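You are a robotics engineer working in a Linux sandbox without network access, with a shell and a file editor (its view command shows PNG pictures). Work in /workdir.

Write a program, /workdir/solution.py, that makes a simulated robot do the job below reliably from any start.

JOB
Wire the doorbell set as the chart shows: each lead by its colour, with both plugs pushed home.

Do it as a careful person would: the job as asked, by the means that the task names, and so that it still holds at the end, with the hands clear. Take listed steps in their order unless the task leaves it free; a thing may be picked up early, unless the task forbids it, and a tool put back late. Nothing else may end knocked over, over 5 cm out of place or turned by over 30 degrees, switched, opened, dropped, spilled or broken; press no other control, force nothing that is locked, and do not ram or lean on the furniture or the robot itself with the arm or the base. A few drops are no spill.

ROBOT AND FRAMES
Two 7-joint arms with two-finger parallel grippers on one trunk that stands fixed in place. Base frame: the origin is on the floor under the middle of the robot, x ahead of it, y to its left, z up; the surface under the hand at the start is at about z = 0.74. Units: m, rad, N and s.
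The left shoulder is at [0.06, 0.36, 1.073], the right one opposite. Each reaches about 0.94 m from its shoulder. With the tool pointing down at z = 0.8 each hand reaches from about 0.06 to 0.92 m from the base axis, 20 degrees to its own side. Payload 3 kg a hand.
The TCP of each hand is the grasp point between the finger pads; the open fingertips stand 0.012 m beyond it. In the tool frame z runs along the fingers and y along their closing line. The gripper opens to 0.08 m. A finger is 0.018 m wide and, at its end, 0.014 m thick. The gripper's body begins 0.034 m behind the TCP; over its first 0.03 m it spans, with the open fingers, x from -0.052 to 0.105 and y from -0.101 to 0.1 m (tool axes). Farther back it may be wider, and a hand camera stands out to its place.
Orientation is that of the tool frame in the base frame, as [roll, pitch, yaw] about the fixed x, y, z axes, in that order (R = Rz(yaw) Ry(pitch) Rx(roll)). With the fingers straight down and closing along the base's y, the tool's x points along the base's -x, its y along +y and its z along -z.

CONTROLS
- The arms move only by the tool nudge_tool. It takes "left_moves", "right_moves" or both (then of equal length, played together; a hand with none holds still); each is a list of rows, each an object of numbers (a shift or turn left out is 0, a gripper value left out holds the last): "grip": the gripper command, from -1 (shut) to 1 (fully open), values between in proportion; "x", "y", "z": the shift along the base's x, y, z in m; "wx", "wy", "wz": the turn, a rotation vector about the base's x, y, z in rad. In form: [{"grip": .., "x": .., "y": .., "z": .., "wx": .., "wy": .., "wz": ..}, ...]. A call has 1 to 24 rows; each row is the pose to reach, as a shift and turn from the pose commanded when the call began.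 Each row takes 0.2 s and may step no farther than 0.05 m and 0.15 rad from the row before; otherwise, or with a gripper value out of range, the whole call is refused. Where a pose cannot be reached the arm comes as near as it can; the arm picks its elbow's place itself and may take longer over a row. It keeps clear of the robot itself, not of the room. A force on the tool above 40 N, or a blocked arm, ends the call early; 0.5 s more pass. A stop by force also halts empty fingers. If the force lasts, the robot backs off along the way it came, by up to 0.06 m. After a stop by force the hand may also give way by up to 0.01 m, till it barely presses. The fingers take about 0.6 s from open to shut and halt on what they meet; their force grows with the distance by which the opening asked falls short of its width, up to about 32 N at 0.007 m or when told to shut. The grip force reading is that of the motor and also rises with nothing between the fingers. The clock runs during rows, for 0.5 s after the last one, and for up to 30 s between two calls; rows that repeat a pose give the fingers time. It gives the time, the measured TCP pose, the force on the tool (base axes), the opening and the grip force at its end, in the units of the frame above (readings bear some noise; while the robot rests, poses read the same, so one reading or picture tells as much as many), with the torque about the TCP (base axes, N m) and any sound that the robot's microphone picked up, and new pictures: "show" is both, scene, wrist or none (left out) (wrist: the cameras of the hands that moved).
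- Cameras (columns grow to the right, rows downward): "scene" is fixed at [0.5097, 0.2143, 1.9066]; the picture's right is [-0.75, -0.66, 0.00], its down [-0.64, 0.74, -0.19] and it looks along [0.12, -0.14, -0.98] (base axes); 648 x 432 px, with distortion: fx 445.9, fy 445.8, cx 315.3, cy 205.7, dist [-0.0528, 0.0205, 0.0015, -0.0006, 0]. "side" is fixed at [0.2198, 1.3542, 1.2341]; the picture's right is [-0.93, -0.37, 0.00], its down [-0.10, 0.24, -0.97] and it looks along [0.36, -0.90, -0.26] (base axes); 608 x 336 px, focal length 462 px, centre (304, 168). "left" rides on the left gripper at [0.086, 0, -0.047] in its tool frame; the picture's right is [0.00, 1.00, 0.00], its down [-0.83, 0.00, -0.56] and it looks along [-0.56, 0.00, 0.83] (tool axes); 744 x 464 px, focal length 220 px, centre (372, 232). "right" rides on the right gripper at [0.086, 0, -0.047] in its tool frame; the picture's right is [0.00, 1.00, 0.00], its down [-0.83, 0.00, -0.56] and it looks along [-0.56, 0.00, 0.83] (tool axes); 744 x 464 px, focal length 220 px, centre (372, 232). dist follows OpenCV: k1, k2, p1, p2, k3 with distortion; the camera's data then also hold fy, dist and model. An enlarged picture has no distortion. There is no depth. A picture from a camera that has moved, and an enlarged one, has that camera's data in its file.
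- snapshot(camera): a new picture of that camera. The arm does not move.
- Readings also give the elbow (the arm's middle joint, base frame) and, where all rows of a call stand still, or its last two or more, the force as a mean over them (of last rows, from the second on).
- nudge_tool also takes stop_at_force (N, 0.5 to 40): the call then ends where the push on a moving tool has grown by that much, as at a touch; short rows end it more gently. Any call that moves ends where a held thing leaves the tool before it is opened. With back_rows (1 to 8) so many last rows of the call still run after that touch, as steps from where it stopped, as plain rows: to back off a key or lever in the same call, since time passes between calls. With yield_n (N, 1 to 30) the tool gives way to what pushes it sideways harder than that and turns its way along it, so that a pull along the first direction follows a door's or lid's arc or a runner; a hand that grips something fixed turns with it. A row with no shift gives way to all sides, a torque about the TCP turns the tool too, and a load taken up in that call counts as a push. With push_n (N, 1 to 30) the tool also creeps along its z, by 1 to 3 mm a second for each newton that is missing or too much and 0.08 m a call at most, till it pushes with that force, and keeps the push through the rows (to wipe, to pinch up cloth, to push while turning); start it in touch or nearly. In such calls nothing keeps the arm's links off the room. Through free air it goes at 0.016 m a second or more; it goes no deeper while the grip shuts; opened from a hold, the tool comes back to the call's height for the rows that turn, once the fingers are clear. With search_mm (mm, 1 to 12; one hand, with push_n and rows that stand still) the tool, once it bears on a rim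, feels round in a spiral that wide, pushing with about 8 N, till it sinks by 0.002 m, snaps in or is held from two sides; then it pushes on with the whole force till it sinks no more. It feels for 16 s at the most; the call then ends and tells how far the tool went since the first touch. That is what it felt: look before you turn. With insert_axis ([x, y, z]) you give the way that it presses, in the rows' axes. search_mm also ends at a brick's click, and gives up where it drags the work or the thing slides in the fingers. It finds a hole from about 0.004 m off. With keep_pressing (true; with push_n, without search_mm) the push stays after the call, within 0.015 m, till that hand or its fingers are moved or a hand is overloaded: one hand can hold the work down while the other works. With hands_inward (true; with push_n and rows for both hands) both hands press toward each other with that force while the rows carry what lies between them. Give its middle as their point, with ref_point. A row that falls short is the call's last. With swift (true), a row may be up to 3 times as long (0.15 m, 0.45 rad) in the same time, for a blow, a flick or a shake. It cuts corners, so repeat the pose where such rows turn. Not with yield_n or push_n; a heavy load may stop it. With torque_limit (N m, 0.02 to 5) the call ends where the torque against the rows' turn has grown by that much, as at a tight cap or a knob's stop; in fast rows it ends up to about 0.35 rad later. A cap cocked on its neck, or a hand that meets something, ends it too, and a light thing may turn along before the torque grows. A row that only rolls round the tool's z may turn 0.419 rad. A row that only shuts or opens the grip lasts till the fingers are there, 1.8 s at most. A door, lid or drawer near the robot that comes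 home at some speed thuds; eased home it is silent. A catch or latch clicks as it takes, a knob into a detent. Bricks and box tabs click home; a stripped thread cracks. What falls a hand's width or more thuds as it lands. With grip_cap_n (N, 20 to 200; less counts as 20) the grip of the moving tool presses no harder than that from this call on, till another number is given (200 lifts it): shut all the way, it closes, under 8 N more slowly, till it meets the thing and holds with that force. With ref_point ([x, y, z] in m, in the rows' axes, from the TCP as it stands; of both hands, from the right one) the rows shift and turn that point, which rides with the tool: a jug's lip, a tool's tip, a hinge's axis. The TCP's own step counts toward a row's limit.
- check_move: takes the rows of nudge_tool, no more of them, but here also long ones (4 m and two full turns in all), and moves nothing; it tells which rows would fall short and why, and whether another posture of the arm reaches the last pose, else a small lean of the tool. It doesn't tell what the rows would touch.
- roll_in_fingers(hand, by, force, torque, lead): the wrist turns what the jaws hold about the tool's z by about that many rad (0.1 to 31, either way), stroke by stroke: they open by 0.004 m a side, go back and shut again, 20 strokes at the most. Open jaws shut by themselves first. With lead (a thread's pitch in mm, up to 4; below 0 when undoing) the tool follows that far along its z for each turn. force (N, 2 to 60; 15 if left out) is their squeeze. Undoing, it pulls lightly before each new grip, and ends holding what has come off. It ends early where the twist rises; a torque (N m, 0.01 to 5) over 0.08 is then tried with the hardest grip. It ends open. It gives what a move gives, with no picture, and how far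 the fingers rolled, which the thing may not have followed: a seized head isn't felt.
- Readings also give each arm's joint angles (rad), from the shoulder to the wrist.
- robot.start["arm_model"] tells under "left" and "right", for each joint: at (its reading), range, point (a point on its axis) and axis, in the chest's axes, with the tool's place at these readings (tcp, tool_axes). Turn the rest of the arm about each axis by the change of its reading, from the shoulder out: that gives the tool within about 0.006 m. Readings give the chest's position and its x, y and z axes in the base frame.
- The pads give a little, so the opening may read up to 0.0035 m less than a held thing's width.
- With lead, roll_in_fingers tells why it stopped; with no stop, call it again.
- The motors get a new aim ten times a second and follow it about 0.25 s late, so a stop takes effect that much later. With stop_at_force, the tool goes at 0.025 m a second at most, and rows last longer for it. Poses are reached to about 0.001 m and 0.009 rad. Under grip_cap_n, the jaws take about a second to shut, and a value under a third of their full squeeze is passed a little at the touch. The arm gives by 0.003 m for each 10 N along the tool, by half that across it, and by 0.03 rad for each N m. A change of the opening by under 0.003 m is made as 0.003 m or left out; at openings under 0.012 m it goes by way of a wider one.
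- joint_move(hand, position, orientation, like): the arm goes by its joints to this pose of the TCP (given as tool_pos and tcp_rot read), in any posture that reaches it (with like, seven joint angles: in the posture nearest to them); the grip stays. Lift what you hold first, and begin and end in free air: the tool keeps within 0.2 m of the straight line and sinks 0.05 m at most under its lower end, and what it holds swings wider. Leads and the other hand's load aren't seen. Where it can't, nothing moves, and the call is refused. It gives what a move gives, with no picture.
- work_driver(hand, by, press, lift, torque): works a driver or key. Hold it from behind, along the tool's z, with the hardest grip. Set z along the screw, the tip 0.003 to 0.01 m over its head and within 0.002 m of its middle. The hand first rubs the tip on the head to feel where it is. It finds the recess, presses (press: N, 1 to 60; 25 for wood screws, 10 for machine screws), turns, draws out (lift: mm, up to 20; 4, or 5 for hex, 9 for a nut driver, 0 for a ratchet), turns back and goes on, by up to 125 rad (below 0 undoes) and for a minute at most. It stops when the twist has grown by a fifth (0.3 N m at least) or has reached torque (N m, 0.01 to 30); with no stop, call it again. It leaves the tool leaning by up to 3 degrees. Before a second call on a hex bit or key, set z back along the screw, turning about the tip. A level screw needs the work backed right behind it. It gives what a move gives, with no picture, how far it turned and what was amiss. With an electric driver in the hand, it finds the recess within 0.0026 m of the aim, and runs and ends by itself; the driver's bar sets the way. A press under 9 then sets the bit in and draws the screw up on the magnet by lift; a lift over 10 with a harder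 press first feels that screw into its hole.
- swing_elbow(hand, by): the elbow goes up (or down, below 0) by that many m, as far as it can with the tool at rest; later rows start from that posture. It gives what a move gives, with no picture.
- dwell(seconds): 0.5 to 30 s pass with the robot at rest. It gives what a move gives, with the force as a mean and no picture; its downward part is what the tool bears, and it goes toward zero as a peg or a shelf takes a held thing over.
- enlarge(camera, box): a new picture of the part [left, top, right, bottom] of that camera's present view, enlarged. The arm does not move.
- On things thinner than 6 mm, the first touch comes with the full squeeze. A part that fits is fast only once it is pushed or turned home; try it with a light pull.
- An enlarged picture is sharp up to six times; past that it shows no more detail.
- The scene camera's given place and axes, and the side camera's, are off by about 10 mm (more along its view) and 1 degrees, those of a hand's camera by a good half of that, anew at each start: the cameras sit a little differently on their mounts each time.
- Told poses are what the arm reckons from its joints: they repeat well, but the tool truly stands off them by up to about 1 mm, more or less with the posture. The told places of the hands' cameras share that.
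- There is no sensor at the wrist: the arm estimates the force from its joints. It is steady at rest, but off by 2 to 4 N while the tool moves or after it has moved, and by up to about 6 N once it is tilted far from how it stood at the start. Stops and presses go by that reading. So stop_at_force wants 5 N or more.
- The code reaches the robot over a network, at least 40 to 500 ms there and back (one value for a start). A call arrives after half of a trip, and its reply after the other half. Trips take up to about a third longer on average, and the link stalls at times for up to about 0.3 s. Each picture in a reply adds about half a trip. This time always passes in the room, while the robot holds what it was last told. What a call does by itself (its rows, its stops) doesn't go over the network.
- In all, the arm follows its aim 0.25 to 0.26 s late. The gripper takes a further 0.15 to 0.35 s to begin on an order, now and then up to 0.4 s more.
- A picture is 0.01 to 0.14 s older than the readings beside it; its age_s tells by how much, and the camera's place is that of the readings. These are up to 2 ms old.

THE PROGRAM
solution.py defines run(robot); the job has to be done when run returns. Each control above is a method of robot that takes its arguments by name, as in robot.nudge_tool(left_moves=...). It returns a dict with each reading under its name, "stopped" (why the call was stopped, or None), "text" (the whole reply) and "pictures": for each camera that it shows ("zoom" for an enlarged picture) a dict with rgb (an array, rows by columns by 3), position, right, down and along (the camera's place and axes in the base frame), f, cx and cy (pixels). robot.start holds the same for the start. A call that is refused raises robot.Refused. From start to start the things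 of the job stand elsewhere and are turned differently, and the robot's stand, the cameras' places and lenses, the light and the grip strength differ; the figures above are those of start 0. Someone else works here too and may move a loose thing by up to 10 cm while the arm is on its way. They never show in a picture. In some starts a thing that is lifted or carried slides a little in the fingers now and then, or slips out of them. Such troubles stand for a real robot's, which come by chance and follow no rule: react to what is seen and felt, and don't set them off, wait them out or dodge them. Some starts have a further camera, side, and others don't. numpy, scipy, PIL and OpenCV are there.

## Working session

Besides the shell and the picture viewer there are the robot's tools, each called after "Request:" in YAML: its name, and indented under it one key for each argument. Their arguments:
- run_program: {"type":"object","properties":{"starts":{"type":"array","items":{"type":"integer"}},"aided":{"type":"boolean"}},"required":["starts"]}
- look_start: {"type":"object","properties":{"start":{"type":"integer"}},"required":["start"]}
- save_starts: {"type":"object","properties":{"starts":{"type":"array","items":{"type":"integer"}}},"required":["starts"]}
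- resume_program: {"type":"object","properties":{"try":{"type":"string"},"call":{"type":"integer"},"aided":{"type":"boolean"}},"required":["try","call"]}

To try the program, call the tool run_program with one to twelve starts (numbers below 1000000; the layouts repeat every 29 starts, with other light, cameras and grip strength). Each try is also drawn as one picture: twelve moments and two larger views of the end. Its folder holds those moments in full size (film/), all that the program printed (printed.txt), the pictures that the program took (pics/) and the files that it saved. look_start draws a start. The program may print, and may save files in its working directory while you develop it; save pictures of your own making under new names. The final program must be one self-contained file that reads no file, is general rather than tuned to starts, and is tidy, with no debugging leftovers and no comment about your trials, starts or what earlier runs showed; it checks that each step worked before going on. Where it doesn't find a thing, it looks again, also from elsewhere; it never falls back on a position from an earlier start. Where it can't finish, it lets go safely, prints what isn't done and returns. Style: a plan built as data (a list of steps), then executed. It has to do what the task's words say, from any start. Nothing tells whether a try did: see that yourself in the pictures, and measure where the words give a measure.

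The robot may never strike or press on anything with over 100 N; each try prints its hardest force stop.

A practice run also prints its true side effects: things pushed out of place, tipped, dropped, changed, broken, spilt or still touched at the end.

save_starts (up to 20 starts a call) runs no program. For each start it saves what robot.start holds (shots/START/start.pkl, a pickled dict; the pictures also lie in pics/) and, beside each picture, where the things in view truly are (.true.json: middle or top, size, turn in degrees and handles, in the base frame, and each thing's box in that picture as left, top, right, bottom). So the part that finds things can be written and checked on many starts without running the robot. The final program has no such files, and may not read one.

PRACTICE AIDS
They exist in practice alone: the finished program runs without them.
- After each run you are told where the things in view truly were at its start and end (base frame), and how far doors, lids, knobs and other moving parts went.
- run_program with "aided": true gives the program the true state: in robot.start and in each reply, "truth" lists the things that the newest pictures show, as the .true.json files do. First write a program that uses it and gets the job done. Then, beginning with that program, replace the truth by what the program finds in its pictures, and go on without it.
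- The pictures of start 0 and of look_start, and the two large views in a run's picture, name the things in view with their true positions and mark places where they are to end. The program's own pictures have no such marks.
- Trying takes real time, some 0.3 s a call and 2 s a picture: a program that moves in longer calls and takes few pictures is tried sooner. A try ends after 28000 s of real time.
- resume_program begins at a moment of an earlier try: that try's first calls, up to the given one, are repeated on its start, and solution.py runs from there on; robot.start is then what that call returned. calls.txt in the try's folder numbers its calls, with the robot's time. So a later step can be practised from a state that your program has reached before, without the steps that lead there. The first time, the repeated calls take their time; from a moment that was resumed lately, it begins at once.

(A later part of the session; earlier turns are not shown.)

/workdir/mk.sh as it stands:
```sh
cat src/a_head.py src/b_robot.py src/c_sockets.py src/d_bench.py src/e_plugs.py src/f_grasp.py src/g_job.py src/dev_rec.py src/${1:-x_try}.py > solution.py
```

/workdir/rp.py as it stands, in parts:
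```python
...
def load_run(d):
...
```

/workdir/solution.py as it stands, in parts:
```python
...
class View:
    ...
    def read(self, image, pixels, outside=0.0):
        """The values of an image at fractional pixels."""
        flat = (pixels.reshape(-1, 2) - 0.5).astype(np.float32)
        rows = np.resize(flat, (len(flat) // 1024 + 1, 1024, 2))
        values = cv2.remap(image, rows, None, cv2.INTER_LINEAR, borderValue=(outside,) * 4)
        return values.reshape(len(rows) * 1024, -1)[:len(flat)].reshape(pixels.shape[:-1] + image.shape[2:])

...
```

```bash
cd /workdir && cat src/g_job.py src/dev_rec.py src/x_try.py; cat t12.py rp.py sv.py
```

```text
# ---------------------------------------------------------------- handling the plugs

class Job:
    """What is known of the leads, and the things that the hands do with them."""

    def __init__(self, rig, bench):
        self.rig, self.bench = rig, bench
        self.seated = {}
        self.loose = {}
        self.layout = None
        self.surveyed = None

    def survey(self):
        """Look at the whole table with both hands and note the loose plugs, unless nothing has been done since."""
        rig, bench = self.rig, self.bench
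        if self.surveyed is rig.reply:
            return
        views = rig.look_from({hand: (bench.face_x - 0.082, bench.middle_y + side * 0.22, bench.table_z + 0.2, 0, -0.3)
                               for hand, side in SIDES.items()}, opening=OPENING)
        if self.layout is None:
            bench.measure_table(views)
        self.layout = Layout(bench, [bench.paint(view) for view in views])
        self.loose = {colour: self.loose_in(views, colour) for colour in COLOURS}
        self.surveyed = rig.reply

    def loose_in(self, views, colour, area=None):
        seats = [self.bench.seat(socket) for socket, held in self.seated.items() if held == colour]
        plugs = [plug for plug in lying_plugs(self.bench, views, colour, area)
                 if all(np.linalg.norm((plug - seat)[:2]) > 0.015 for seat in seats)]
        return plugs[:2 - len(seats)]

    def planner(self, colour, plug, socket, mate, spent):
        plugs = [*itertools.chain(*self.loose.values()), *map(self.bench.seat, self.seated)]
        others = [other for other in plugs if other is not plug]
        anchor = self.bench.seat(mate) if mate in self.seated else None
        return Planner(self.rig, self.bench, self.layout, colour, socket, others, anchor, spent)

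    def reachable(self, hand, pose):
        pose = self.rig.within_reach(hand, pose)
        if pose is None:
            raise Failure(f"the {hand} hand cannot reach there")
        return pose

    def hover(self, grasp, plug, height, pitch):
        """Bring the hand over its grasp, and the other hand out of the way."""
        rig, bench, hand = self.rig, self.bench, grasp.hand
        pose = self.reachable(hand, grasp.pose_at(plug))
        paths = {other: [(bench.face_x - 0.3, bench.middle_y + side * 0.45, bench.table_z + 0.31, 0, 0)]
                 for other, side in SIDES.items() if other != hand and rig.pose(other)[2] < bench.table_z + 0.3}
        paths[hand] = bench.above_boxes([moved(pose, z=height, pitch=pitch - pose[4])])
        rig.move(paths, opening=grasp.opening)

    def glance(self, grasp, colour, plug):
        """Look at the plug from high above it; returns the view and the plug as it shows there."""
        self.hover(grasp, plug, 0.12, min(grasp.tilt, 0))
        view = self.bench.paint(self.rig.close_up(grasp.hand, plug[:3], 2.5))
        near = self.loose_in([view], colour, plug[:2] + [[-0.045], [0.045]])
        if not near:
            raise Failure(f"the {colour} plug does not show where it was")
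        return view, min(near, key=lambda seen: np.linalg.norm((seen - plug)[:2]))

    def measure(self, grasp, colour, plug, view):
        """Come down over the plug and measure it from there and from the first view."""
        self.hover(grasp, plug, 0.05, 0.25 if grasp.tilt >= 0 else 0.1)
        views = [view, self.bench.paint(self.rig.close_up(grasp.hand, plug[:3], 2.5))]
        plug = fit_plug(views, colour, plug, np.array([0.01, 0.01, 0.006, 0.5, 0.2]))
        dev('close', plug, [round(float(likeness([view], colour, plug)[0]), 2) for view in views])
        if min(likeness([view], colour, plug)[0] for view in views) < 0.4:
            raise Failure(f"the {colour} plug was not seen clearly")
        flat = self.bench.table_z + PLUG_HALF_WIDTH
        if plug[2] < flat + 0.002 and abs(plug[4]) < 0.13:
            plug = fit_plug(views, colour, np.array([*plug[:2], flat, plug[3], 0]), np.array([0.01, 0.01, 1e-5, 0.5, 1e-4]))
        return plug

    def approach(self, colour, plug, planner):
        """Choose a grasp and bring the hand over it, choosing anew where a closer look shows the plug otherwise."""
        for _ in range(3):
            cost, grasp, spot = planner.choose(plug)
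            if np.isinf(cost):
                raise Failure(f"no hand can get at the {colour} plug")
            dev(f'# {colour} {planner.socket} t={self.rig.reply["time_s"]:.0f}', plug[[0,1,3]], f'{cost:.1f}', grasp.kind, grasp.tilt, None if spot is None else spot[[0,1,3]])
            if grasp.way == "cable":
                self.hover(grasp, plug, 0.12, grasp.tilt)
                return grasp, spot, plug
            view, seen = self.glance(grasp, colour, plug)
            alike = np.linalg.norm((seen - plug)[:2]) < 0.012 and abs(wrapped(seen[3] - plug[3])) < 0.3
            plug = seen
            if alike and np.isfinite(planner.hindrance(grasp, plug, plug)):
                return grasp, spot, self.measure(grasp, colour, plug, view)
        raise Failure(f"the {colour} plug could not be made out")

    def take_hold(self, grasp, plug):
        rig, hand = self.rig, grasp.hand
        pose = self.reachable(hand, grasp.pose_at(plug))
        if rig.pose(hand)[2] > pose[2] + 0.06:
            rig.move({hand: [moved(pose, z=rig.pose(hand)[2] - pose[2])]})
        rig.go(hand, moved(pose, z=0.024))
        stopped = rig.move({hand: [pose]}, step=0.005, stop_at_force=9)
        short = rig.pose(hand)[2] - pose[2]
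        if short > 0.0035:
            raise Failure(f"the fingers met something on their way down {short:.4f}")
        if short > 0.0015:
            grasp.tip_height += short
        rig.nudge(**{hand + "_moves": [{"grip": -1}]})
        dev('shut', bool(stopped), round(short, 4), rig.gap(hand), rig.reply[hand + '_gripper_force'], rig.reply[hand + '_wrist_force'])
        self.check_hold(grasp)

    def check_hold(self, grasp):
        if not grasp.least_gap < self.rig.gap(grasp.hand) < grasp.most_gap:
            raise Failure(f"the plug is not squarely between the fingers {self.rig.gap(grasp.hand)}")

    def carry(self, grasp, goal, height):
        """Lift the plug, take it round clear of the boxes, and bring it to a height above its goal."""
        rig, bench, hand = self.rig, self.bench, grasp.hand
        start, end = rig.pose(hand), self.reachable(hand, grasp.pose_at(goal))
        level = bench.table_z + min(0.14, 0.07 + 0.5 * np.linalg.norm((end - start)[:2]))
        path = bench.above_boxes([moved(start, z=level - start[2]), moved(end, z=min(level, bench.table_z + 0.1) - end[2])])
        stopped = rig.move({hand: [*path, moved(end, z=height)]}, step=0.018)
        dev('carried', stopped, rig.gap(hand), rig.reply[hand + '_wrist_force'], rig.sounds)
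        self.check_hold(grasp)
        if stopped:
            raise Failure(f"the lead is caught ({stopped})")

    def lay_down(self, grasp, spot):
        self.carry(grasp, spot, 0.018)
        end = self.reachable(grasp.hand, grasp.pose_at(spot))
        self.rig.move({grasp.hand: [moved(end, z=0.002 if grasp.way == "cable" else 0.0005)]}, step=0.005, stop_at_force=6)
        self.let_go(grasp.hand)

    def let_go(self, hand):
        """Open the fingers and rise straight up."""
        rig = self.rig
        if rig.reply[hand + "_gripper_force"] > 5:
            rig.open_to(hand, max(0.024, rig.gap(hand) + 0.015))
        pose, level = rig.pose(hand), self.bench.table_z + 0.14
        if pose[2] < level - 0.01:
            rig.move({hand: [moved(pose, z=level - pose[2])]}, step=0.02)

    def give_up_hold(self, hand):
        """Put down whatever the hand has lifted, well before the boxes, and let go."""
        rig, bench = self.rig, self.bench
        pose = rig.pose(hand)
        if rig.reply[hand + "_gripper_force"] > 5 and rig.gap(hand) > 0.001 and pose[2] > bench.table_z + 0.034:
            pose[0] = min(pose[0], bench.face_x - 0.14)
            rig.move({hand: [pose, moved(pose, z=bench.table_z + 0.022 - pose[2])]}, step=0.005, stop_at_force=10)
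        self.let_go(hand)

    def push_home(self, grasp, socket):
        """Push the held plug into the socket until it snaps in, feeling for the hole if need be."""
        rig, hand = self.rig, grasp.hand
        home = self.reachable(hand, grasp.pose_at(self.bench.seat(socket)))
        rig.sounds.clear()
        rig.move({hand: [moved(home, x=-0.025)]}, step=0.005, stop_at_force=12)
        rig.close_up(hand, self.bench.seat(socket)[:3] - (0.025, 0, 0), 4)
        stopped = rig.move({hand: [moved(home, x=0.011)]}, step=0.003, stop_at_force=24)
        dev('push', bool(stopped), rig.sounds, ((rig.pose(hand) - home) * 1e3).round(1), rig.reply[hand + '_wrist_force'])
        if not any("snap" in sound for sound in rig.sounds):
            rig.nudge(**{hand + "_moves": [{}] * 10}, push_n=20, search_mm=5, insert_axis=[1, 0, 0])
            dev('search', rig.reply['stopped'], rig.sounds, (rig.pose(hand) - home) * 1e3, rig.reply[hand + '_wrist_force'])
        if not any("snap" in sound for sound in rig.sounds):
            raise Failure("the plug did not snap in")
        rig.sounds.clear()

    def ends(self, colour, sockets):
        """The lead's loose ends by the socket that each is to go to, so that the lead gets no kink."""
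        bench, plugs = self.bench, list(self.loose[colour])
        free = [socket for socket in sorted(sockets) if socket not in self.seated]
        known = plugs + [bench.seat(socket) for socket in sockets if socket in self.seated]
        while len(plugs) < len(free):
            plugs.append(self.layout.far_end(colour, known[-1] if known else bench.seat(free[0])))
            known.append(plugs[-1])
        heading = sum(axes_of(plug)[:, 0] for plug in plugs)
        left = np.cross((0, 0, 1), heading) if np.linalg.norm(heading) > 1 else np.array([0, 1, 0])
        return dict(zip(free, sorted(plugs, key=lambda plug: plug[:3] @ left)))

    def wire(self, colour, sockets):
        """Put both plugs of a lead into its sockets, laying a plug down in a better place first where need be."""
        spent, expected = {socket: {} for socket in sockets}, {}
        for _ in range(12):
            if all(socket in self.seated for socket in sockets):
                return
            socket = grasp = None
            try:
                self.survey()
                ends = self.ends(colour, sockets)
                if len(ends) == len(expected) == 2:
                    swapped = dict(zip(ends, list(ends.values())[::-1]))
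                    ends = min(ends, swapped, key=lambda way: sum(np.linalg.norm((way[s] - expected[s])[:2]) for s in way))
                expected = dict(ends)
                planners = {}
                for end, plug in ends.items():
                    unseen = {} if any(plug is seen for seen in self.loose[colour]) else {"sides": np.inf, "ends": np.inf}
                    planners[end] = self.planner(colour, plug, end, sum(sockets) - end, spent[end] | unseen)
                socket = min(ends, key=lambda end: planners[end].choose(ends[end])[0] + 5 * ends[end][0]) if len(ends) > 1 else [*ends][0]
                grasp, spot, plug = self.approach(colour, ends[socket], planners[socket])
                self.take_hold(grasp, plug)
                if spot is None:
                    self.carry(grasp, moved(self.bench.seat(socket), x=-0.03), 0.02)
                    self.push_home(grasp, socket)
                    self.seated[socket] = colour
                    self.let_go(grasp.hand)
                else:
                    self.lay_down(grasp, spot)
                    expected[socket], spent[socket] = spot, {}
            except Failure as failure:
                dev('FAIL', failure)
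                if socket is not None:
                    tried = (grasp.kind, grasp.way) if grasp else ("sides", "ends")
                    for key in tried:
                        spent[socket][key] = spent[socket].get(key, 0) + (2 if key != "cable" else 0.5)
                for hand in SIDES:
                    self.give_up_hold(hand)
                self.surveyed = None
        if not all(socket in self.seated for socket in sockets):
            raise Failure(f"the {colour} lead is not in both of its sockets")

    def in_order(self, wiring):
        """The colours in an order in which finished leads come to lie over few loose plugs."""
        order = []
        while len(order) < len(wiring):
            def covered(colour):
                low, high = np.sort(self.bench.sockets[list(wiring[colour]), 1])
                ys = np.array([plug[1] for other in wiring if other not in (*order, colour) for plug in self.loose[other]])
                return np.clip(np.minimum(ys - low, high - ys) / 0.08 + 0.5, 0, 1).sum()
            order.append(min((colour for colour in wiring if colour not in order), key=covered))
        return order



class _Rec:
    def __init__(s, robot):
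        import pickle
        s._r = robot; s.start = robot.start; s.Refused = robot.Refused; s.log = [('start', {}, s._strip(robot.start))]
    @staticmethod
    def _strip(rep):
        rep = dict(rep)
        rep['pictures'] = {c: {k: v for k, v in p.items() if k != 'rgb'} for c, p in rep.get('pictures', {}).items()}
        return rep
    def __getattr__(s, name):
        def call(**kw):
            rep = getattr(s._r, name)(**kw)
            s.log.append((name, kw, s._strip(rep)))
            return rep
        return call
    def save(s):
        import pickle
        pickle.dump(s.log, open('log.pkl', 'wb'))

_LOG=[]
def dev(*a):
    _LOG.append(f'[{len(_REC.log)-1}] '+' '.join(str(x) for x in a))

def run(robot):
    import pickle, traceback
    global _REC
    np.set_printoptions(precision=3, suppress=True, linewidth=200)
    _REC=rec=_Rec(robot)
    try:
        rig=Rig(rec)
        S,views=find_sockets(rig)
        pickle.dump((S,rig.fix),open('cal.pkl','wb'))
        job=Job(rig,Bench(S))
        job.survey()
        wiring={'blue':(5,1),'green':(4,7),'red':(3,0),'white':(2,6)}
        order=job.in_order(wiring); dev(order)
        for c in order:
            try: job.wire(c,wiring[c])
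            except Failure as f: dev('GAVE UP',f)
        job.survey()
        print(len(job.seated),'seated')
    except Exception:
        dev(traceback.format_exc())
    finally:
        rec.save(); open('dev.txt','w').write('\n'.join(_LOG)+'\n')
from sv import *
import glob,time
np.set_printoptions(precision=3, suppress=True, linewidth=200)
G=src('a_head','b_robot','c_sockets','d_bench','e_plugs','f_grasp','g_job'); globals().update(G)
wiring={'blue':(5,1),'green':(4,7),'red':(3,0),'white':(2,6)}
def show(d,call,seated={},cols=wiring):
    rig,S,out=views_at(d,[call]); rig.__class__=Rig
    for v in out[call]: v.__class__=View
    B=Bench(S); J=Job(rig,B); J.seated=seated
    rig.look_from=lambda *a,**kw:out[call]
    J.survey(); print(d,call,round(B.face_x,3),round(B.middle_y,3),J.in_order(wiring))
    for c in cols:
        for s,p in J.ends(c,wiring[c]).items():
            t=time.time(); seen=any(p is q for q in J.loose[c])
            cost,g,spot=J.planner(c,p,s,sum(wiring[c])-s,{} if seen else {'sides':np.inf,'ends':np.inf}).choose(p)
            print('  ',c,s,seen,p[[0,1,3]],round(cost,1),g.hand,g.way,np.round(g.place,3),round(g.turn,1),g.tilt,None if spot is None else spot[[0,1,3]],round(time.time()-t,1))
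if __name__=='__main__':
    show('runs/008_start0',10); show('runs/009_start4',8)
    show('runs/009_start16',90,{5:'blue',1:'blue',0:'red'},['red','green'])
    show('runs/009_start4',229,{1:'blue',7:'green',0:'red',3:'red'},['blue','green','white'])
"""offline replay helpers"""
import pickle, glob, os, re, json, numpy as np, cv2
def load_run(d):
    log=pickle.load(open(d+'/log.pkl','rb'))
    files=sorted(glob.glob(d+'/pics/*.png'))
    byc={}
    for f in files:
        c=re.match(r'\d+_(.*)\.png',os.path.basename(f)).group(1)
        byc.setdefault(c,[]).append(f)
    for n,k,r in log:
        for c,p in r['pictures'].items():
            p['file']=byc[c].pop(0)
    return log
def fill(r):
    r=dict(r); r['pictures']={c:dict(p,rgb=cv2.imread(p['file'])[...,::-1].copy()) for c,p in r['pictures'].items()}
    return r
class Refused(Exception): pass
class End(Exception): pass
class Replay:
    """plays back a log; calls are assumed to come in the same order"""
    Refused=Refused
    def __init__(s,d):
        s.log=load_run(d); s.i=1; s.start=fill(s.log[0][2])
    def __getattr__(s,name):
        def call(**kw):
            if s.i>=len(s.log): raise End()
            n,k,r=s.log[s.i]; s.i+=1
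            assert n==name,(n,name,s.i)
            return fill(r)
        return call
def src(*names):
    g={}
    for n in names: exec(compile(open('src/'+n+'.py').read(),'src/'+n+'.py','exec'),g)
    return g
"""sv.py run call... : show the pictures of given calls (surveys as top-down composite)"""
from ld import *
from mont import *
import sys
G=src('a_head','b_robot','c_sockets','d_bench','e_plugs'); globals().update(G)
def views_at(d,calls):
    log=load_run(d); r=Replay(d); rig=Rig(r); S,rig.fix=pickle.load(open(d+'/cal.pkl','rb')); out={}
    for i,(n,k,rep) in enumerate(log):
        if n not in('enlarge','snapshot','check_move'): rig.reply=rep
        if i in calls and rep['pictures']:
            out[i]=[rig.view(k['camera'] if c=='zoom' else c,p) for c,p in fill(rep)['pictures'].items() if c in('left','right','zoom')]
    return rig,S,out
def top(vs,S,res=0.0013):
    X=S[:,0].mean();Y=S[:,1].mean()
    P=grid(np.arange(X+0.1,X-0.33,-res),np.arange(Y+0.48,Y-0.48,-res),0.747)
    a={v.hand:v.sample(v.rgb,P) for v in vs}
    return np.where((P[...,1:2]>Y),a['left'],a['right']).astype('u1')
if __name__=='__main__':
    d=sys.argv[1]; 
    if sys.argv[2]=='all':
        log=load_run(d); calls=[i for i,(n,k,r) in enumerate(log) if i>6 and len(r['pictures'])==2]
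    else: calls=[int(a) for a in sys.argv[2:]]
    rig,S,out=views_at(d,calls); ims=[];labs=[]
    for i,vs in out.items():
        im=top(vs,S) if len(vs)==2 else vs[0].rgb.astype('u1')[::-1,::-1]
        if len(calls)>8: im=cv2.resize(im,None,fx=0.67,fy=0.67,interpolation=cv2.INTER_AREA)
        ims.append(im); labs.append(i)
    save('view/a.png',mont(ims,3 if len(calls)>8 else 2,labs))
```

```bash
cd /workdir && python3 -c "
from rp import *
for d in ['runs/008_start0','runs/008_start20','runs/008_start23','runs/009_start4']:
    log=load_run(d); print(d,[(i,n,list(r['pictures'])) for i,(n,k,r) in enumerate(log) if r['pictures']][:16])
"; nproc; free -g
```

```text
runs/008_start0 [(0, 'start', ['scene', 'right', 'left', 'side']), (1, 'nudge_tool', ['right', 'left']), (2, 'nudge_tool', ['right', 'left']), (3, 'nudge_tool', ['right', 'left']), (4, 'nudge_tool', ['right', 'left']), (5, 'nudge_tool', ['right', 'left']), (6, 'nudge_tool', ['right', 'left']), (7, 'nudge_tool', ['right', 'left']), (8, 'enlarge', ['zoom']), (9, 'nudge_tool', ['right', 'left']), (12, 'enlarge', ['zoom']), (14, 'enlarge', ['zoom']), (16, 'enlarge', ['zoom']), (18, 'enlarge', ['zoom']), (22, 'enlarge', ['zoom']), (24, 'enlarge', ['zoom'])]
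runs/008_start20 [(0, 'start', ['scene', 'right', 'left', 'side']), (1, 'nudge_tool', ['right', 'left']), (2, 'nudge_tool', ['right', 'left']), (3, 'nudge_tool', ['right', 'left']), (4, 'nudge_tool', ['right', 'left']), (5, 'nudge_tool', ['right', 'left']), (6, 'nudge_tool', ['right', 'left']), (7, 'nudge_tool', ['right', 'left']), (8, 'enlarge', ['zoom']), (9, 'nudge_tool', ['right', 'left']), (12, 'enlarge', ['zoom']), (14, 'enlarge', ['zoom']), (16, 'enlarge', ['zoom']), (18, 'enlarge', ['zoom']), (22, 'enlarge', ['zoom']), (24, 'enlarge', ['zoom'])]
runs/008_start23 [(0, 'start', ['scene', 'right', 'left', 'side']), (1, 'nudge_tool', ['right', 'left']), (2, 'nudge_tool', ['right', 'left']), (3, 'nudge_tool', ['right', 'left']), (4, 'nudge_tool', ['right', 'left']), (5, 'nudge_tool', ['right', 'left']), (6, 'nudge_tool', ['right', 'left']), (7, 'nudge_tool', ['right', 'left']), (8, 'enlarge', ['zoom']), (9, 'nudge_tool', ['right', 'left']), (12, 'enlarge', ['zoom']), (14, 'enlarge', ['zoom']), (16, 'enlarge', ['zoom']), (18, 'enlarge', ['zoom']), (22, 'enlarge', ['zoom']), (24, 'enlarge', ['zoom'])]
runs/009_start4 [(0, 'start', ['scene', 'right', 'left', 'side']), (1, 'nudge_tool', ['right', 'left']), (2, 'nudge_tool', ['right', 'left']), (3, 'nudge_tool', ['right', 'left']), (4, 'nudge_tool', ['right', 'left']), (5, 'nudge_tool', ['right', 'left']), (6, 'nudge_tool', ['right', 'left']), (7, 'nudge_tool', ['right', 'left']), (8, 'nudge_tool', ['right', 'left']), (10, 'enlarge', ['zoom']), (12, 'enlarge', ['zoom']), (20, 'nudge_tool', ['right', 'left']), (23, 'enlarge', ['zoom']), (25, 'enlarge', ['zoom']), (28, 'nudge_tool', ['right', 'left']), (30, 'enlarge', ['zoom'])]
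2
               total        used        free      shared  buff/cache   available
Mem:               3           0           3           0           0           3
Swap:              0           0           0
```

```bash
cd /workdir && sed -i "s/show('runs\/008_start0',10)/show('runs\/008_start0',9); show('runs\/008_start20',9); show('runs\/008_start23',9)/" t12.py && time python3 t12.py
```

```text
runs/008_start0 9 0.778 -0.03 ['red', 'green', 'white', 'blue']
   blue 1 True [ 0.748  0.102 -1.603] 4.6 left ends [0 0] 1.6 0.3 [ 0.588 -0.105 -2.003] 1.7
   blue 5 True [0.921 0.557 0.917] 8.6 left cable [-0.109  0.005] 3.0 -0.2 [0.588 0.42  2.117] 0.6
   green 4 True [ 0.717 -0.021  2.096] 10.1 left ends [0 0] -1.6 0.45 [0.568 0.22  2.096] 0.7
   green 7 True [ 0.675 -0.049  2.077] 3.1 left sides [0 0] 3.1 0.2 [0.568 0.22  2.077] 0.8
   red 0 True [ 0.672 -0.191  1.173] 0.2 right sides [-0.005  0.   ] 0 0.33 None 0.0
   red 3 True [ 0.627 -0.171  1.164] 0.2 right sides [-0.005  0.   ] 0 0.25 None 0.0
   white 2 True [ 0.569 -0.006 -1.933] 3.4 left ends [0 0] -1.6 0.0 [ 0.568 -0.105 -1.933] 0.9
   white 6 True [ 0.603  0.003 -2.166] 3.8 left sides [-0.009  0.   ] 0 0.33 None 0.0
runs/008_start20 9 0.778 0.02 ['red', 'green', 'blue', 'white']
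   blue 1 True [ 0.672  0.155 -0.91 ] 3.6 left sides [0 0] 0 0.2 [ 0.568 -0.255 -1.31 ] 0.8
   blue 5 True [ 0.712  0.185 -0.916] 4.8 left ends [0 0] 1.4 0.15 [ 0.608  0.095 -1.716] 0.7
   green 4 True [ 0.588 -0.002  1.842] 0.4 right sides [-0.005  0.   ] 0 0.25 None 0.0
   green 7 True [ 0.539 -0.015  1.906] 1.0 left sides [-0.005  0.   ] 3.1 -0.62 None 0.0
   red 0 True [ 0.722 -0.16   1.5  ] 4.9 right ends [0 0] -1.6 0.15 [ 0.568 -0.28   2.7  ] 0.7
   red 3 True [ 0.678 -0.15   1.65 ] 4.1 right ends [0 0] -1.6 0.0 [0.608 0.12  1.65 ] 0.7
   white 2 True [ 0.649  0.037 -2.221] 0.3 left sides [-0.005  0.   ] 0 0.25 None 0.0
   white 6 True [ 0.688  0.006 -2.207] 3.6 left sides [0.008 0.   ] 3.1 0.35 [ 0.588  0.095 -3.007] 0.7
runs/008_start23 9 0.727 -0.131 ['red', 'green', 'blue', 'white']
   blue 1 True [ 0.659  0.038 -1.955] 4.2 left ends [0 0] 1.6 0.15 [ 0.557 -0.231 -1.955] 0.7
   blue 5 True [ 0.704  0.016 -1.982] 5.8 left ends [0 0] 2.0 0.3 [ 0.577 -0.031 -2.382] 0.6
   green 4 True [ 0.647 -0.106  2.033] 8.5 left ends [0 0] -1.6 0.0 [ 0.597 -0.006  2.033] 0.7
   green 7 True [ 0.604 -0.131  2.015] 3.2 left sides [-0.008  0.   ] 3.1 0.2 [ 0.557 -0.031  2.015] 1.5
   red 0 True [ 0.705 -0.258  1.639] 5.1 right ends [0 0] -1.6 0.3 [ 0.557 -0.231  2.439] 0.9
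   red 3 True [ 0.655 -0.262  1.654] 4.0 right ends [0 0] -1.6 0.0 [ 0.557 -0.206  2.054] 0.7
   white 2 True [ 0.461 -0.161 -1.16 ] 0.2 right sides [-0.005  0.   ] 0 0.25 None 0.0
   white 6 True [ 0.509 -0.134 -1.055] 0.2 right sides [-0.005  0.   ] 0 0.33 None 0.0
runs/009_start4 8 0.678 -0.13 ['red', 'white', 'green', 'blue']
   blue 1 True [ 0.584 -0.105 -1.922] 3.8 left ends [0 0] 1.6 0.0 [ 0.528 -0.105 -2.322] 0.8
   blue 5 True [ 0.631 -0.124 -1.933] 4.8 left ends [0 0] 1.6 0.45 [ 0.468 -0.13  -2.333] 1.7
   green 4 True [ 0.574 -0.315  1.612] 4.0 right ends [0 0] -1.6 0.0 [ 0.488 -0.105  1.612] 1.4
   green 7 True [ 0.507 -0.312  1.545] 3.6 left sides [0 0] 3.1 0.2 [ 0.488 -0.105  1.545] 0.8
   red 0 True [ 0.552 -0.194  1.822] 2.4 right sides [-0.009  0.   ] 0 0.33 None 0.0
   red 3 True [ 0.506 -0.216  1.682] 0.1 right sides [-0.005  0.   ] 0 0.25 None 0.0
   white 2 True [ 0.442 -0.022 -1.631] 1.0 right sides [-0.005  0.   ] 3.1 -0.35 None 0.0
   white 6 True [ 0.492 -0.026 -1.605] 0.4 left sides [-0.005  0.   ] 0 0.33 None 0.0
runs/009_start16 90 0.778 0.071 ['red', 'green', 'white', 'blue']
   red 3 True [0.764 0.116 1.16 ] 8.5 right cable [-0.151  0.017] -0.4 0.0 [0.568 0.021 2.36 ] 0.9
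   green 4 True [0.655 0.076 1.42 ] 6.6 left cable [-0.09   0.009] -0.4 0.0 [0.648 0.196 1.42 ] 0.8
   green 7 True [0.644 0.057 1.407] 5.5 left cable [-0.08   0.004] -0.4 0.0 [0.648 0.246 1.407] 0.8
runs/009_start4 229 0.678 -0.13 ['red', 'green', 'blue', 'white']
   blue 5 True [ 0.665 -0.077  1.081] 7.3 left cable [-0.142  0.13 ] -3.9 0.0 [ 0.548 -0.03   1.881] 0.6
   green 4 True [ 0.594 -0.133  0.15 ] 0.5 right sides [-0.005  0.   ] 0 0.25 None 0.0
   white 2 False [ 0.508 -0.11  -1.069] 7.1 left cable [-0.192  0.032] 6.2 0.0 [ 0.528 -0.205 -1.469] 0.9
   white 6 False [0.44  0.184 1.793] 4.7 left cable [-0.039  0.025] 2.9 0.0 [0.488 0.195 1.393] 1.1
real	0m42.608s
user	0m34.620s
sys	0m1.026s
```

```bash
cd /workdir && sh mk.sh && python3 -c "import ast;ast.parse(open('solution.py').read())"
```

```text
(no output)
```

Request:
run_program:
  starts: [0,1,2,3,4,5,8,11,16,20,23,27]
  aided: true

```text
start 0: the program ran to its end; ended at 408 s after 183 calls; force stops 0; side effects: none; picture: runs/010_start0/film.png
truly, at the start (base frame, m): green lead middle [0.745, -0.171, 0.767]; green plug middle [0.675, -0.05, 0.747], turned 40.0 degrees; green plug middle [0.717, -0.022, 0.747], turned 39.0 degrees; white lead middle [0.639, 0.138, 0.743]; white plug middle [0.568, -0.006, 0.747], turned 154.0 degrees; white plug middle [0.603, 0.003, 0.747], turned 137.0 degrees; blue lead middle [0.775, 0.352, 0.744]; blue plug middle [0.92, 0.557, 0.748], turned -37.0 degrees; blue plug middle [0.748, 0.102, 0.747], turned -173.0 degrees; red lead middle [0.587, -0.32, 0.743]; red plug middle [0.626, -0.172, 0.747], turned 149.0 degrees; red plug middle [0.672, -0.192, 0.747], turned 141.0 degrees
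truly, at the end (base frame, m): green lead middle [0.637, 0.173, 0.752]; green plug middle [0.763, 0.33, 0.77], turned 89.0 degrees; green plug middle [0.763, -0.002, 0.77], turned 90.0 degrees; white lead middle [0.638, 0.034, 0.752]; white plug middle [0.763, -0.114, 0.77], turned 102.0 degrees; white plug middle [0.763, 0.19, 0.77], turned -96.0 degrees; blue lead middle [0.636, -0.103, 0.757]; blue plug middle [0.763, 0.053, 0.77], turned 64.0 degrees; blue plug middle [0.762, -0.25, 0.771], turned 109.0 degrees; red lead middle [0.639, -0.225, 0.752]; red plug middle [0.763, -0.058, 0.77], turned 92.0 degrees; red plug middle [0.763, -0.39, 0.77], turned -55.0 degrees; wiring chart middle [1.05, -0.058, 0.873], turned -99.0 degrees
8 seated

start 1: the program ran to its end; ended at 696 s after 265 calls; force stops 0; side effects: none; picture: runs/010_start1/film.png
truly, at the start (base frame, m): green lead middle [0.61, -0.122, 0.743]; green plug middle [0.666, 0.021, 0.747], turned 142.0 degrees; green plug middle [0.709, -0.005, 0.747], turned -21.0 degrees; white lead middle [0.562, 0.325, 0.743]; white plug middle [0.521, 0.176, 0.747], turned 168.0 degrees; white plug middle [0.567, 0.174, 0.747], turned 173.0 degrees; blue lead middle [0.624, 0.349, 0.744]; blue plug middle [0.682, 0.207, 0.747], turned 34.0 degrees; blue plug middle [0.721, 0.231, 0.747], turned 36.0 degrees; red lead middle [0.607, -0.287, 0.743]; red plug middle [0.674, -0.149, 0.747], turned 138.0 degrees; red plug middle [0.715, -0.178, 0.747], turned 131.0 degrees
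truly, at the end (base frame, m): green lead middle [0.61, -0.195, 0.749]; green plug middle [0.646, -0.047, 0.747], turned -16.0 degrees; green plug middle [0.673, -0.058, 0.747], turned -24.0 degrees; white lead middle [0.656, 0.088, 0.754]; white plug middle [0.763, 0.24, 0.77], turned -166.0 degrees; white plug middle [0.763, -0.064, 0.77], turned -120.0 degrees; blue lead middle [0.649, -0.046, 0.753]; blue plug middle [0.763, -0.2, 0.77], turned -117.0 degrees; blue plug middle [0.763, 0.104, 0.77], turned 84.0 degrees; red lead middle [0.638, -0.174, 0.752]; red plug middle [0.763, -0.008, 0.77], turned 52.0 degrees; red plug middle [0.763, -0.34, 0.77], turned -52.0 degrees; wiring chart middle [1.021, 0.096, 0.873], turned -91.0 degrees
6 seated

start 2: the program ran to its end; ended at 449 s after 225 calls; force stops 1, the hardest at 40 N; side effects: none; picture: runs/010_start2/film.png
truly, at the start (base frame, m): green lead middle [0.479, -0.172, 0.743]; green plug middle [0.464, -0.02, 0.747], turned 170.0 degrees; green plug middle [0.513, -0.023, 0.747], turned 6.0 degrees; white lead middle [0.498, 0.262, 0.743]; white plug middle [0.481, 0.109, 0.747], turned 176.0 degrees; white plug middle [0.531, 0.112, 0.747], turned 22.0 degrees; blue lead middle [0.587, 0.304, 0.743]; blue plug middle [0.598, 0.151, 0.747], turned -176.0 degrees; blue plug middle [0.646, 0.162, 0.747], turned 30.0 degrees; red lead middle [0.65, -0.184, 0.743]; red plug middle [0.642, -0.03, 0.747], turned 166.0 degrees; red plug middle [0.692, -0.036, 0.747], turned 159.0 degrees
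truly, at the end (base frame, m): green lead middle [0.563, 0.274, 0.75]; green plug middle [0.713, 0.38, 0.77], turned 88.0 degrees; green plug middle [0.697, 0.191, 0.749], turned 116.0 degrees; white lead middle [0.497, 0.243, 0.743]; white plug middle [0.463, 0.084, 0.747], turned 173.0 degrees; white plug middle [0.581, 0.107, 0.747], turned -168.0 degrees; blue lead middle [0.621, -0.026, 0.764]; blue plug middle [0.713, -0.2, 0.77], turned -111.0 degrees; blue plug middle [0.712, 0.103, 0.77], turned 156.0 degrees; red lead middle [0.579, -0.202, 0.748]; red plug middle [0.713, -0.34, 0.77], turned -32.0 degrees; red plug middle [0.572, 0.01, 0.747], turned 175.0 degrees

start 3: the program ran to its end; ended at 730 s after 317 calls; force stops 0; side effects: none; picture: runs/010_start3/film.png
truly, at the start (base frame, m): green lead middle [0.401, -0.48, 0.739]; green plug middle [0.469, -0.343, 0.748], turned -35.0 degrees; green plug middle [0.509, -0.372, 0.748], turned -35.0 degrees; white lead middle [0.45, -0.004, 0.743]; white plug middle [0.511, -0.145, 0.747], turned -154.0 degrees; white plug middle [0.553, -0.118, 0.747], turned -154.0 degrees; blue lead middle [0.619, 0.185, 0.743]; blue plug middle [0.583, 0.035, 0.747], turned 167.0 degrees; blue plug middle [0.633, 0.032, 0.747], turned 12.0 degrees; red lead middle [0.607, -0.372, 0.743]; red plug middle [0.566, -0.224, 0.747], turned 179.0 degrees; red plug middle [0.616, -0.219, 0.747], turned 171.0 degrees
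truly, at the end (base frame, m): green lead middle [0.537, 0.068, 0.749]; green plug middle [0.662, 0.23, 0.77], turned 58.0 degrees; green plug middle [0.66, -0.101, 0.769], turned -60.0 degrees; white lead middle [0.501, -0.057, 0.749]; white plug middle [0.557, -0.146, 0.748], turned -47.0 degrees; white plug middle [0.662, 0.089, 0.77], turned -118.0 degrees; blue lead middle [0.547, -0.16, 0.753]; blue plug middle [0.663, -0.35, 0.77], turned -148.0 degrees; blue plug middle [0.663, -0.046, 0.77], turned -116.0 degrees; red lead middle [0.539, -0.324, 0.751]; red plug middle [0.663, -0.158, 0.77], turned -61.0 degrees; red plug middle [0.663, -0.49, 0.77], turned -70.0 degrees; wiring chart middle [0.982, -0.223, 0.873], turned -88.0 degrees
7 seated

start 4: the program ran to its end; ended at 522 s after 195 calls; force stops 2, the hardest at 40 N; side effects: none; picture: runs/010_start4/film.png
truly, at the start (base frame, m): green lead middle [0.531, -0.464, 0.744]; green plug middle [0.507, -0.311, 0.747], turned 51.0 degrees; green plug middle [0.573, -0.315, 0.747], turned 8.0 degrees; white lead middle [0.475, 0.129, 0.743]; white plug middle [0.441, -0.021, 0.747], turned 170.0 degrees; white plug middle [0.491, -0.024, 0.747], turned 16.0 degrees; blue lead middle [0.634, 0.033, 0.743]; blue plug middle [0.584, -0.105, 0.747], turned 152.0 degrees; blue plug middle [0.63, -0.124, 0.747], turned -14.0 degrees; red lead middle [0.569, -0.349, 0.743]; red plug middle [0.505, -0.215, 0.747], turned 16.0 degrees; red plug middle [0.552, -0.193, 0.747], turned -171.0 degrees; wiring chart middle [0.914, -0.009, 0.873], turned -90.0 degrees
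truly, at the end (base frame, m): green lead middle [0.59, 0.002, 0.76]; green plug middle [0.663, 0.229, 0.77], turned 90.0 degrees; green plug middle [0.662, -0.103, 0.77], turned 30.0 degrees; white lead middle [0.533, -0.061, 0.748]; white plug middle [0.66, -0.214, 0.768], turned -179.0 degrees; white plug middle [0.663, 0.09, 0.77], turned -107.0 degrees; blue lead middle [0.468, -0.285, 0.748]; blue plug middle [0.442, -0.464, 0.748], turned -72.0 degrees; blue plug middle [0.656, -0.177, 0.749], turned 17.0 degrees; red lead middle [0.594, -0.281, 0.758]; red plug middle [0.663, -0.158, 0.77], turned 67.0 degrees; red plug middle [0.662, -0.488, 0.77], turned 65.0 degrees; wiring chart middle [0.914, -0.009, 0.873], turned -90.0 degrees
6 seated

start 5: the program ran to its end; ended at 666 s after 246 calls; force stops 0; side effects: none; picture: runs/010_start5/film.png
truly, at the start (base frame, m): green lead middle [0.677, -0.379, 0.744]; green plug middle [0.559, -0.28, 0.747], turned -146.0 degrees; green plug middle [0.598, -0.248, 0.747], turned -147.0 degrees; white lead middle [0.536, 0.014, 0.743]; white plug middle [0.596, -0.128, 0.747], turned -154.0 degrees; white plug middle [0.638, -0.101, 0.747], turned -154.0 degrees; blue lead middle [0.697, 0.138, 0.743]; blue plug middle [0.623, 0.004, 0.747], turned 151.0 degrees; blue plug middle [0.67, -0.013, 0.747], turned -3.0 degrees; red lead middle [0.649, -0.417, 0.744]; red plug middle [0.692, -0.27, 0.747], turned -28.0 degrees; red plug middle [0.738, -0.291, 0.748], turned -83.0 degrees
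truly, at the end (base frame, m): green lead middle [0.638, 0.058, 0.753]; green plug middle [0.762, 0.229, 0.77], turned 66.0 degrees; green plug middle [0.762, -0.101, 0.77], turned -140.0 degrees; white lead middle [0.633, -0.063, 0.75]; white plug middle [0.763, -0.214, 0.77], turned -170.0 degrees; white plug middle [0.763, 0.09, 0.77], turned -178.0 degrees; blue lead middle [0.636, -0.198, 0.755]; blue plug middle [0.763, -0.35, 0.77], turned -43.0 degrees; blue plug middle [0.763, -0.046, 0.77], turned -95.0 degrees; red lead middle [0.621, 0.1, 0.753]; red plug middle [0.693, 0.176, 0.748], turned -64.0 degrees; red plug middle [0.586, 0.251, 0.747], turned 38.0 degrees; wiring chart middle [1.03, -0.234, 0.873], turned -105.0 degrees
7 seated

start 8: the program ran to its end; ended at 764 s after 310 calls; force stops 1, the hardest at 40 N; side effects: none; picture: runs/010_start8/film.png
truly, at the start (base frame, m): green lead middle [0.561, -0.235, 0.743]; green plug middle [0.557, -0.116, 0.747], turned -153.0 degrees; green plug middle [0.599, -0.088, 0.747], turned 40.0 degrees; white lead middle [0.503, 0.115, 0.744]; white plug middle [0.458, -0.034, 0.747], turned -2.0 degrees; white plug middle [0.508, -0.037, 0.747], turned 2.0 degrees; blue lead middle [0.549, 0.165, 0.744]; blue plug middle [0.555, 0.012, 0.747], turned -177.0 degrees; blue plug middle [0.604, 0.021, 0.747], turned 26.0 degrees; red lead middle [0.601, -0.391, 0.743]; red plug middle [0.584, -0.238, 0.747], turned 171.0 degrees; red plug middle [0.634, -0.241, 0.747], turned 163.0 degrees
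truly, at the end (base frame, m): green lead middle [0.544, 0.123, 0.751]; green plug middle [0.663, 0.28, 0.77], turned -32.0 degrees; green plug middle [0.663, -0.052, 0.77], turned 86.0 degrees; white lead middle [0.587, 0.012, 0.756]; white plug middle [0.662, -0.165, 0.771], turned -136.0 degrees; white plug middle [0.663, 0.14, 0.77], turned 103.0 degrees; blue lead middle [0.532, -0.145, 0.755]; blue plug middle [0.662, -0.299, 0.77], turned 72.0 degrees; blue plug middle [0.661, 0.003, 0.771], turned 41.0 degrees; red lead middle [0.539, -0.277, 0.752]; red plug middle [0.663, -0.108, 0.77], turned -82.0 degrees; red plug middle [0.663, -0.44, 0.77], turned 108.0 degrees; wiring chart middle [0.969, -0.121, 0.873], turned -92.0 degrees
8 seated

start 11: the program ran to its end; ended at 318 s after 152 calls; force stops 1, the hardest at 40 N; side effects: none; picture: runs/010_start11/film.png
truly, at the start (base frame, m): green lead middle [0.598, -0.303, 0.743]; green plug middle [0.612, -0.15, 0.747], turned 159.0 degrees; green plug middle [0.66, -0.162, 0.747], turned -4.0 degrees; white lead middle [0.638, 0.159, 0.743]; white plug middle [0.538, 0.043, 0.747], turned 142.0 degrees; white plug middle [0.58, 0.017, 0.747], turned 120.0 degrees; blue lead middle [0.717, 0.137, 0.744]; blue plug middle [0.64, 0.008, 0.747], turned 148.0 degrees; blue plug middle [0.686, -0.014, 0.747], turned -18.0 degrees; red lead middle [0.629, -0.451, 0.743]; red plug middle [0.674, -0.304, 0.747], turned 147.0 degrees; red plug middle [0.718, -0.326, 0.747], turned 140.0 degrees
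truly, at the end (base frame, m): green lead middle [0.639, 0.063, 0.752]; green plug middle [0.763, 0.23, 0.77], turned 54.0 degrees; green plug middle [0.763, -0.102, 0.77], turned -64.0 degrees; white lead middle [0.633, -0.059, 0.751]; white plug middle [0.762, -0.214, 0.77], turned 165.0 degrees; white plug middle [0.763, 0.09, 0.77], turned 91.0 degrees; blue lead middle [0.631, -0.202, 0.75]; blue plug middle [0.763, -0.35, 0.77], turned 171.0 degrees; blue plug middle [0.762, -0.046, 0.769], turned 172.0 degrees; red lead middle [0.639, -0.324, 0.751]; red plug middle [0.763, -0.158, 0.77], turned 74.0 degrees; red plug middle [0.763, -0.49, 0.77], turned -73.0 degrees; wiring chart middle [1.044, -0.182, 0.873], turned -80.0 degrees
8 seated

start 16: the program ran to its end; ended at 410 s after 163 calls; force stops 1, the hardest at 40 N; side effects: none; picture: runs/010_start16/film.png
truly, at the start (base frame, m): green lead middle [0.591, -0.057, 0.744]; green plug middle [0.604, 0.068, 0.747], turned -171.0 degrees; green plug middle [0.652, 0.081, 0.747], turned 22.0 degrees; white lead middle [0.581, 0.312, 0.743]; white plug middle [0.521, 0.171, 0.747], turned 159.0 degrees; white plug middle [0.57, 0.159, 0.747], turned 6.0 degrees; blue lead middle [0.68, 0.359, 0.743]; blue plug middle [0.659, 0.206, 0.747], turned 172.0 degrees; blue plug middle [0.709, 0.208, 0.747], turned 18.0 degrees; red lead middle [0.609, -0.187, 0.743]; red plug middle [0.628, -0.035, 0.747], turned 157.0 degrees; red plug middle [0.676, -0.049, 0.747], turned 150.0 degrees
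truly, at the end (base frame, m): green lead middle [0.671, 0.264, 0.755]; green plug middle [0.763, 0.43, 0.77], turned 65.0 degrees; green plug middle [0.763, 0.098, 0.77], turned 110.0 degrees; white lead middle [0.631, 0.137, 0.754]; white plug middle [0.762, -0.014, 0.769], turned 177.0 degrees; white plug middle [0.763, 0.29, 0.77], turned 177.0 degrees; blue lead middle [0.633, 0.003, 0.751]; blue plug middle [0.763, -0.15, 0.77], turned -85.0 degrees; blue plug middle [0.763, 0.154, 0.77], turned 107.0 degrees; red lead middle [0.639, -0.125, 0.75]; red plug middle [0.763, 0.042, 0.77], turned -19.0 degrees; red plug middle [0.763, -0.29, 0.77], turned 77.0 degrees; wiring chart middle [1.039, 0.036, 0.873], turned -97.0 degrees
8 seated

start 20: the program ran to its end; ended at 729 s after 326 calls; force stops 9, the hardest at 40 N; side effects: none; picture: runs/010_start20/film.png
truly, at the start (base frame, m): green lead middle [0.61, -0.155, 0.743]; green plug middle [0.54, -0.017, 0.747], turned -169.0 degrees; green plug middle [0.589, -0.004, 0.747], turned 44.0 degrees; white lead middle [0.766, 0.124, 0.768]; white plug middle [0.65, 0.035, 0.747], turned 137.0 degrees; white plug middle [0.69, 0.005, 0.747], turned 136.0 degrees; blue lead middle [0.598, 0.288, 0.743]; blue plug middle [0.672, 0.153, 0.747], turned -152.0 degrees; blue plug middle [0.711, 0.184, 0.747], turned 54.0 degrees; red lead middle [0.693, -0.307, 0.743]; red plug middle [0.679, -0.152, 0.747], turned 178.0 degrees; red plug middle [0.723, -0.162, 0.747], turned 10.0 degrees
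truly, at the end (base frame, m): green lead middle [0.644, 0.196, 0.751]; green plug middle [0.763, 0.38, 0.77], turned -49.0 degrees; green plug middle [0.763, 0.048, 0.77], turned 109.0 degrees; white lead middle [0.659, 0.039, 0.766]; white plug middle [0.587, -0.121, 0.747], turned 9.0 degrees; white plug middle [0.723, 0.172, 0.748], turned 112.0 degrees; blue lead middle [0.632, -0.044, 0.751]; blue plug middle [0.763, -0.2, 0.77], turned 94.0 degrees; blue plug middle [0.763, 0.104, 0.77], turned -174.0 degrees; red lead middle [0.66, -0.165, 0.756]; red plug middle [0.759, -0.007, 0.77], turned 97.0 degrees; red plug middle [0.763, -0.34, 0.77], turned 81.0 degrees

start 23: the program ran to its end; ended at 548 s after 213 calls; force stops 1, the hardest at 40 N; side effects: none; picture: runs/010_start23/film.png
truly, at the start (base frame, m): green lead middle [0.632, -0.26, 0.743]; green plug middle [0.604, -0.129, 0.747], turned -156.0 degrees; green plug middle [0.647, -0.104, 0.747], turned 37.0 degrees; white lead middle [0.435, -0.009, 0.719]; white plug middle [0.461, -0.158, 0.747], turned -157.0 degrees; white plug middle [0.509, -0.132, 0.747], turned -150.0 degrees; blue lead middle [0.7, 0.176, 0.743]; blue plug middle [0.659, 0.039, 0.747], turned 148.0 degrees; blue plug middle [0.705, 0.018, 0.747], turned -10.0 degrees; red lead middle [0.691, -0.411, 0.743]; red plug middle [0.656, -0.262, 0.747], turned 178.0 degrees; red plug middle [0.705, -0.257, 0.747], turned 174.0 degrees
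truly, at the end (base frame, m): green lead middle [0.594, 0.075, 0.751]; green plug middle [0.713, 0.23, 0.77], turned -36.0 degrees; green plug middle [0.713, -0.102, 0.77], turned 77.0 degrees; white lead middle [0.582, -0.061, 0.752]; white plug middle [0.713, -0.214, 0.77], turned -103.0 degrees; white plug middle [0.713, 0.09, 0.77], turned 93.0 degrees; blue lead middle [0.585, -0.209, 0.752]; blue plug middle [0.713, -0.35, 0.77], turned 118.0 degrees; blue plug middle [0.713, -0.046, 0.77], turned 102.0 degrees; red lead middle [0.59, -0.326, 0.75]; red plug middle [0.713, -0.158, 0.77], turned -77.0 degrees; red plug middle [0.713, -0.49, 0.77], turned -81.0 degrees; wiring chart middle [1.005, -0.19, 0.873], turned -97.0 degrees
8 seated

start 27: the program ran to its end; ended at 592 s after 280 calls; force stops 0; side effects: none; picture: runs/010_start27/film.png
truly, at the start (base frame, m): green lead middle [0.594, -0.224, 0.743]; green plug middle [0.552, -0.076, 0.747], turned 179.0 degrees; green plug middle [0.602, -0.071, 0.747], turned 15.0 degrees; white lead middle [0.65, 0.293, 0.744]; white plug middle [0.546, 0.175, 0.747], turned 139.0 degrees; white plug middle [0.589, 0.158, 0.747], turned 146.0 degrees; blue lead middle [0.685, 0.236, 0.744]; blue plug middle [0.635, 0.089, 0.747], turned -4.0 degrees; blue plug middle [0.683, 0.085, 0.747], turned -7.0 degrees; red lead middle [0.718, -0.184, 0.743]; red plug middle [0.657, -0.05, 0.747], turned -161.0 degrees; red plug middle [0.702, -0.028, 0.747], turned -162.0 degrees
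truly, at the end (base frame, m): green lead middle [0.644, 0.172, 0.751]; green plug middle [0.763, 0.33, 0.77], turned -80.0 degrees; green plug middle [0.763, -0.002, 0.77], turned 13.0 degrees; white lead middle [0.726, 0.035, 0.767]; white plug middle [0.763, -0.114, 0.77], turned -90.0 degrees; white plug middle [0.763, 0.19, 0.77], turned 95.0 degrees; blue lead middle [0.633, -0.078, 0.759]; blue plug middle [0.761, -0.249, 0.77], turned 88.0 degrees; blue plug middle [0.759, 0.053, 0.77], turned -108.0 degrees; red lead middle [0.593, -0.231, 0.748]; red plug middle [0.578, 0.015, 0.747], turned 169.0 degrees; red plug middle [0.763, -0.39, 0.77], turned 85.0 degrees; wiring chart middle [1.071, -0.133, 0.873], turned -92.0 degrees
8 seated
```

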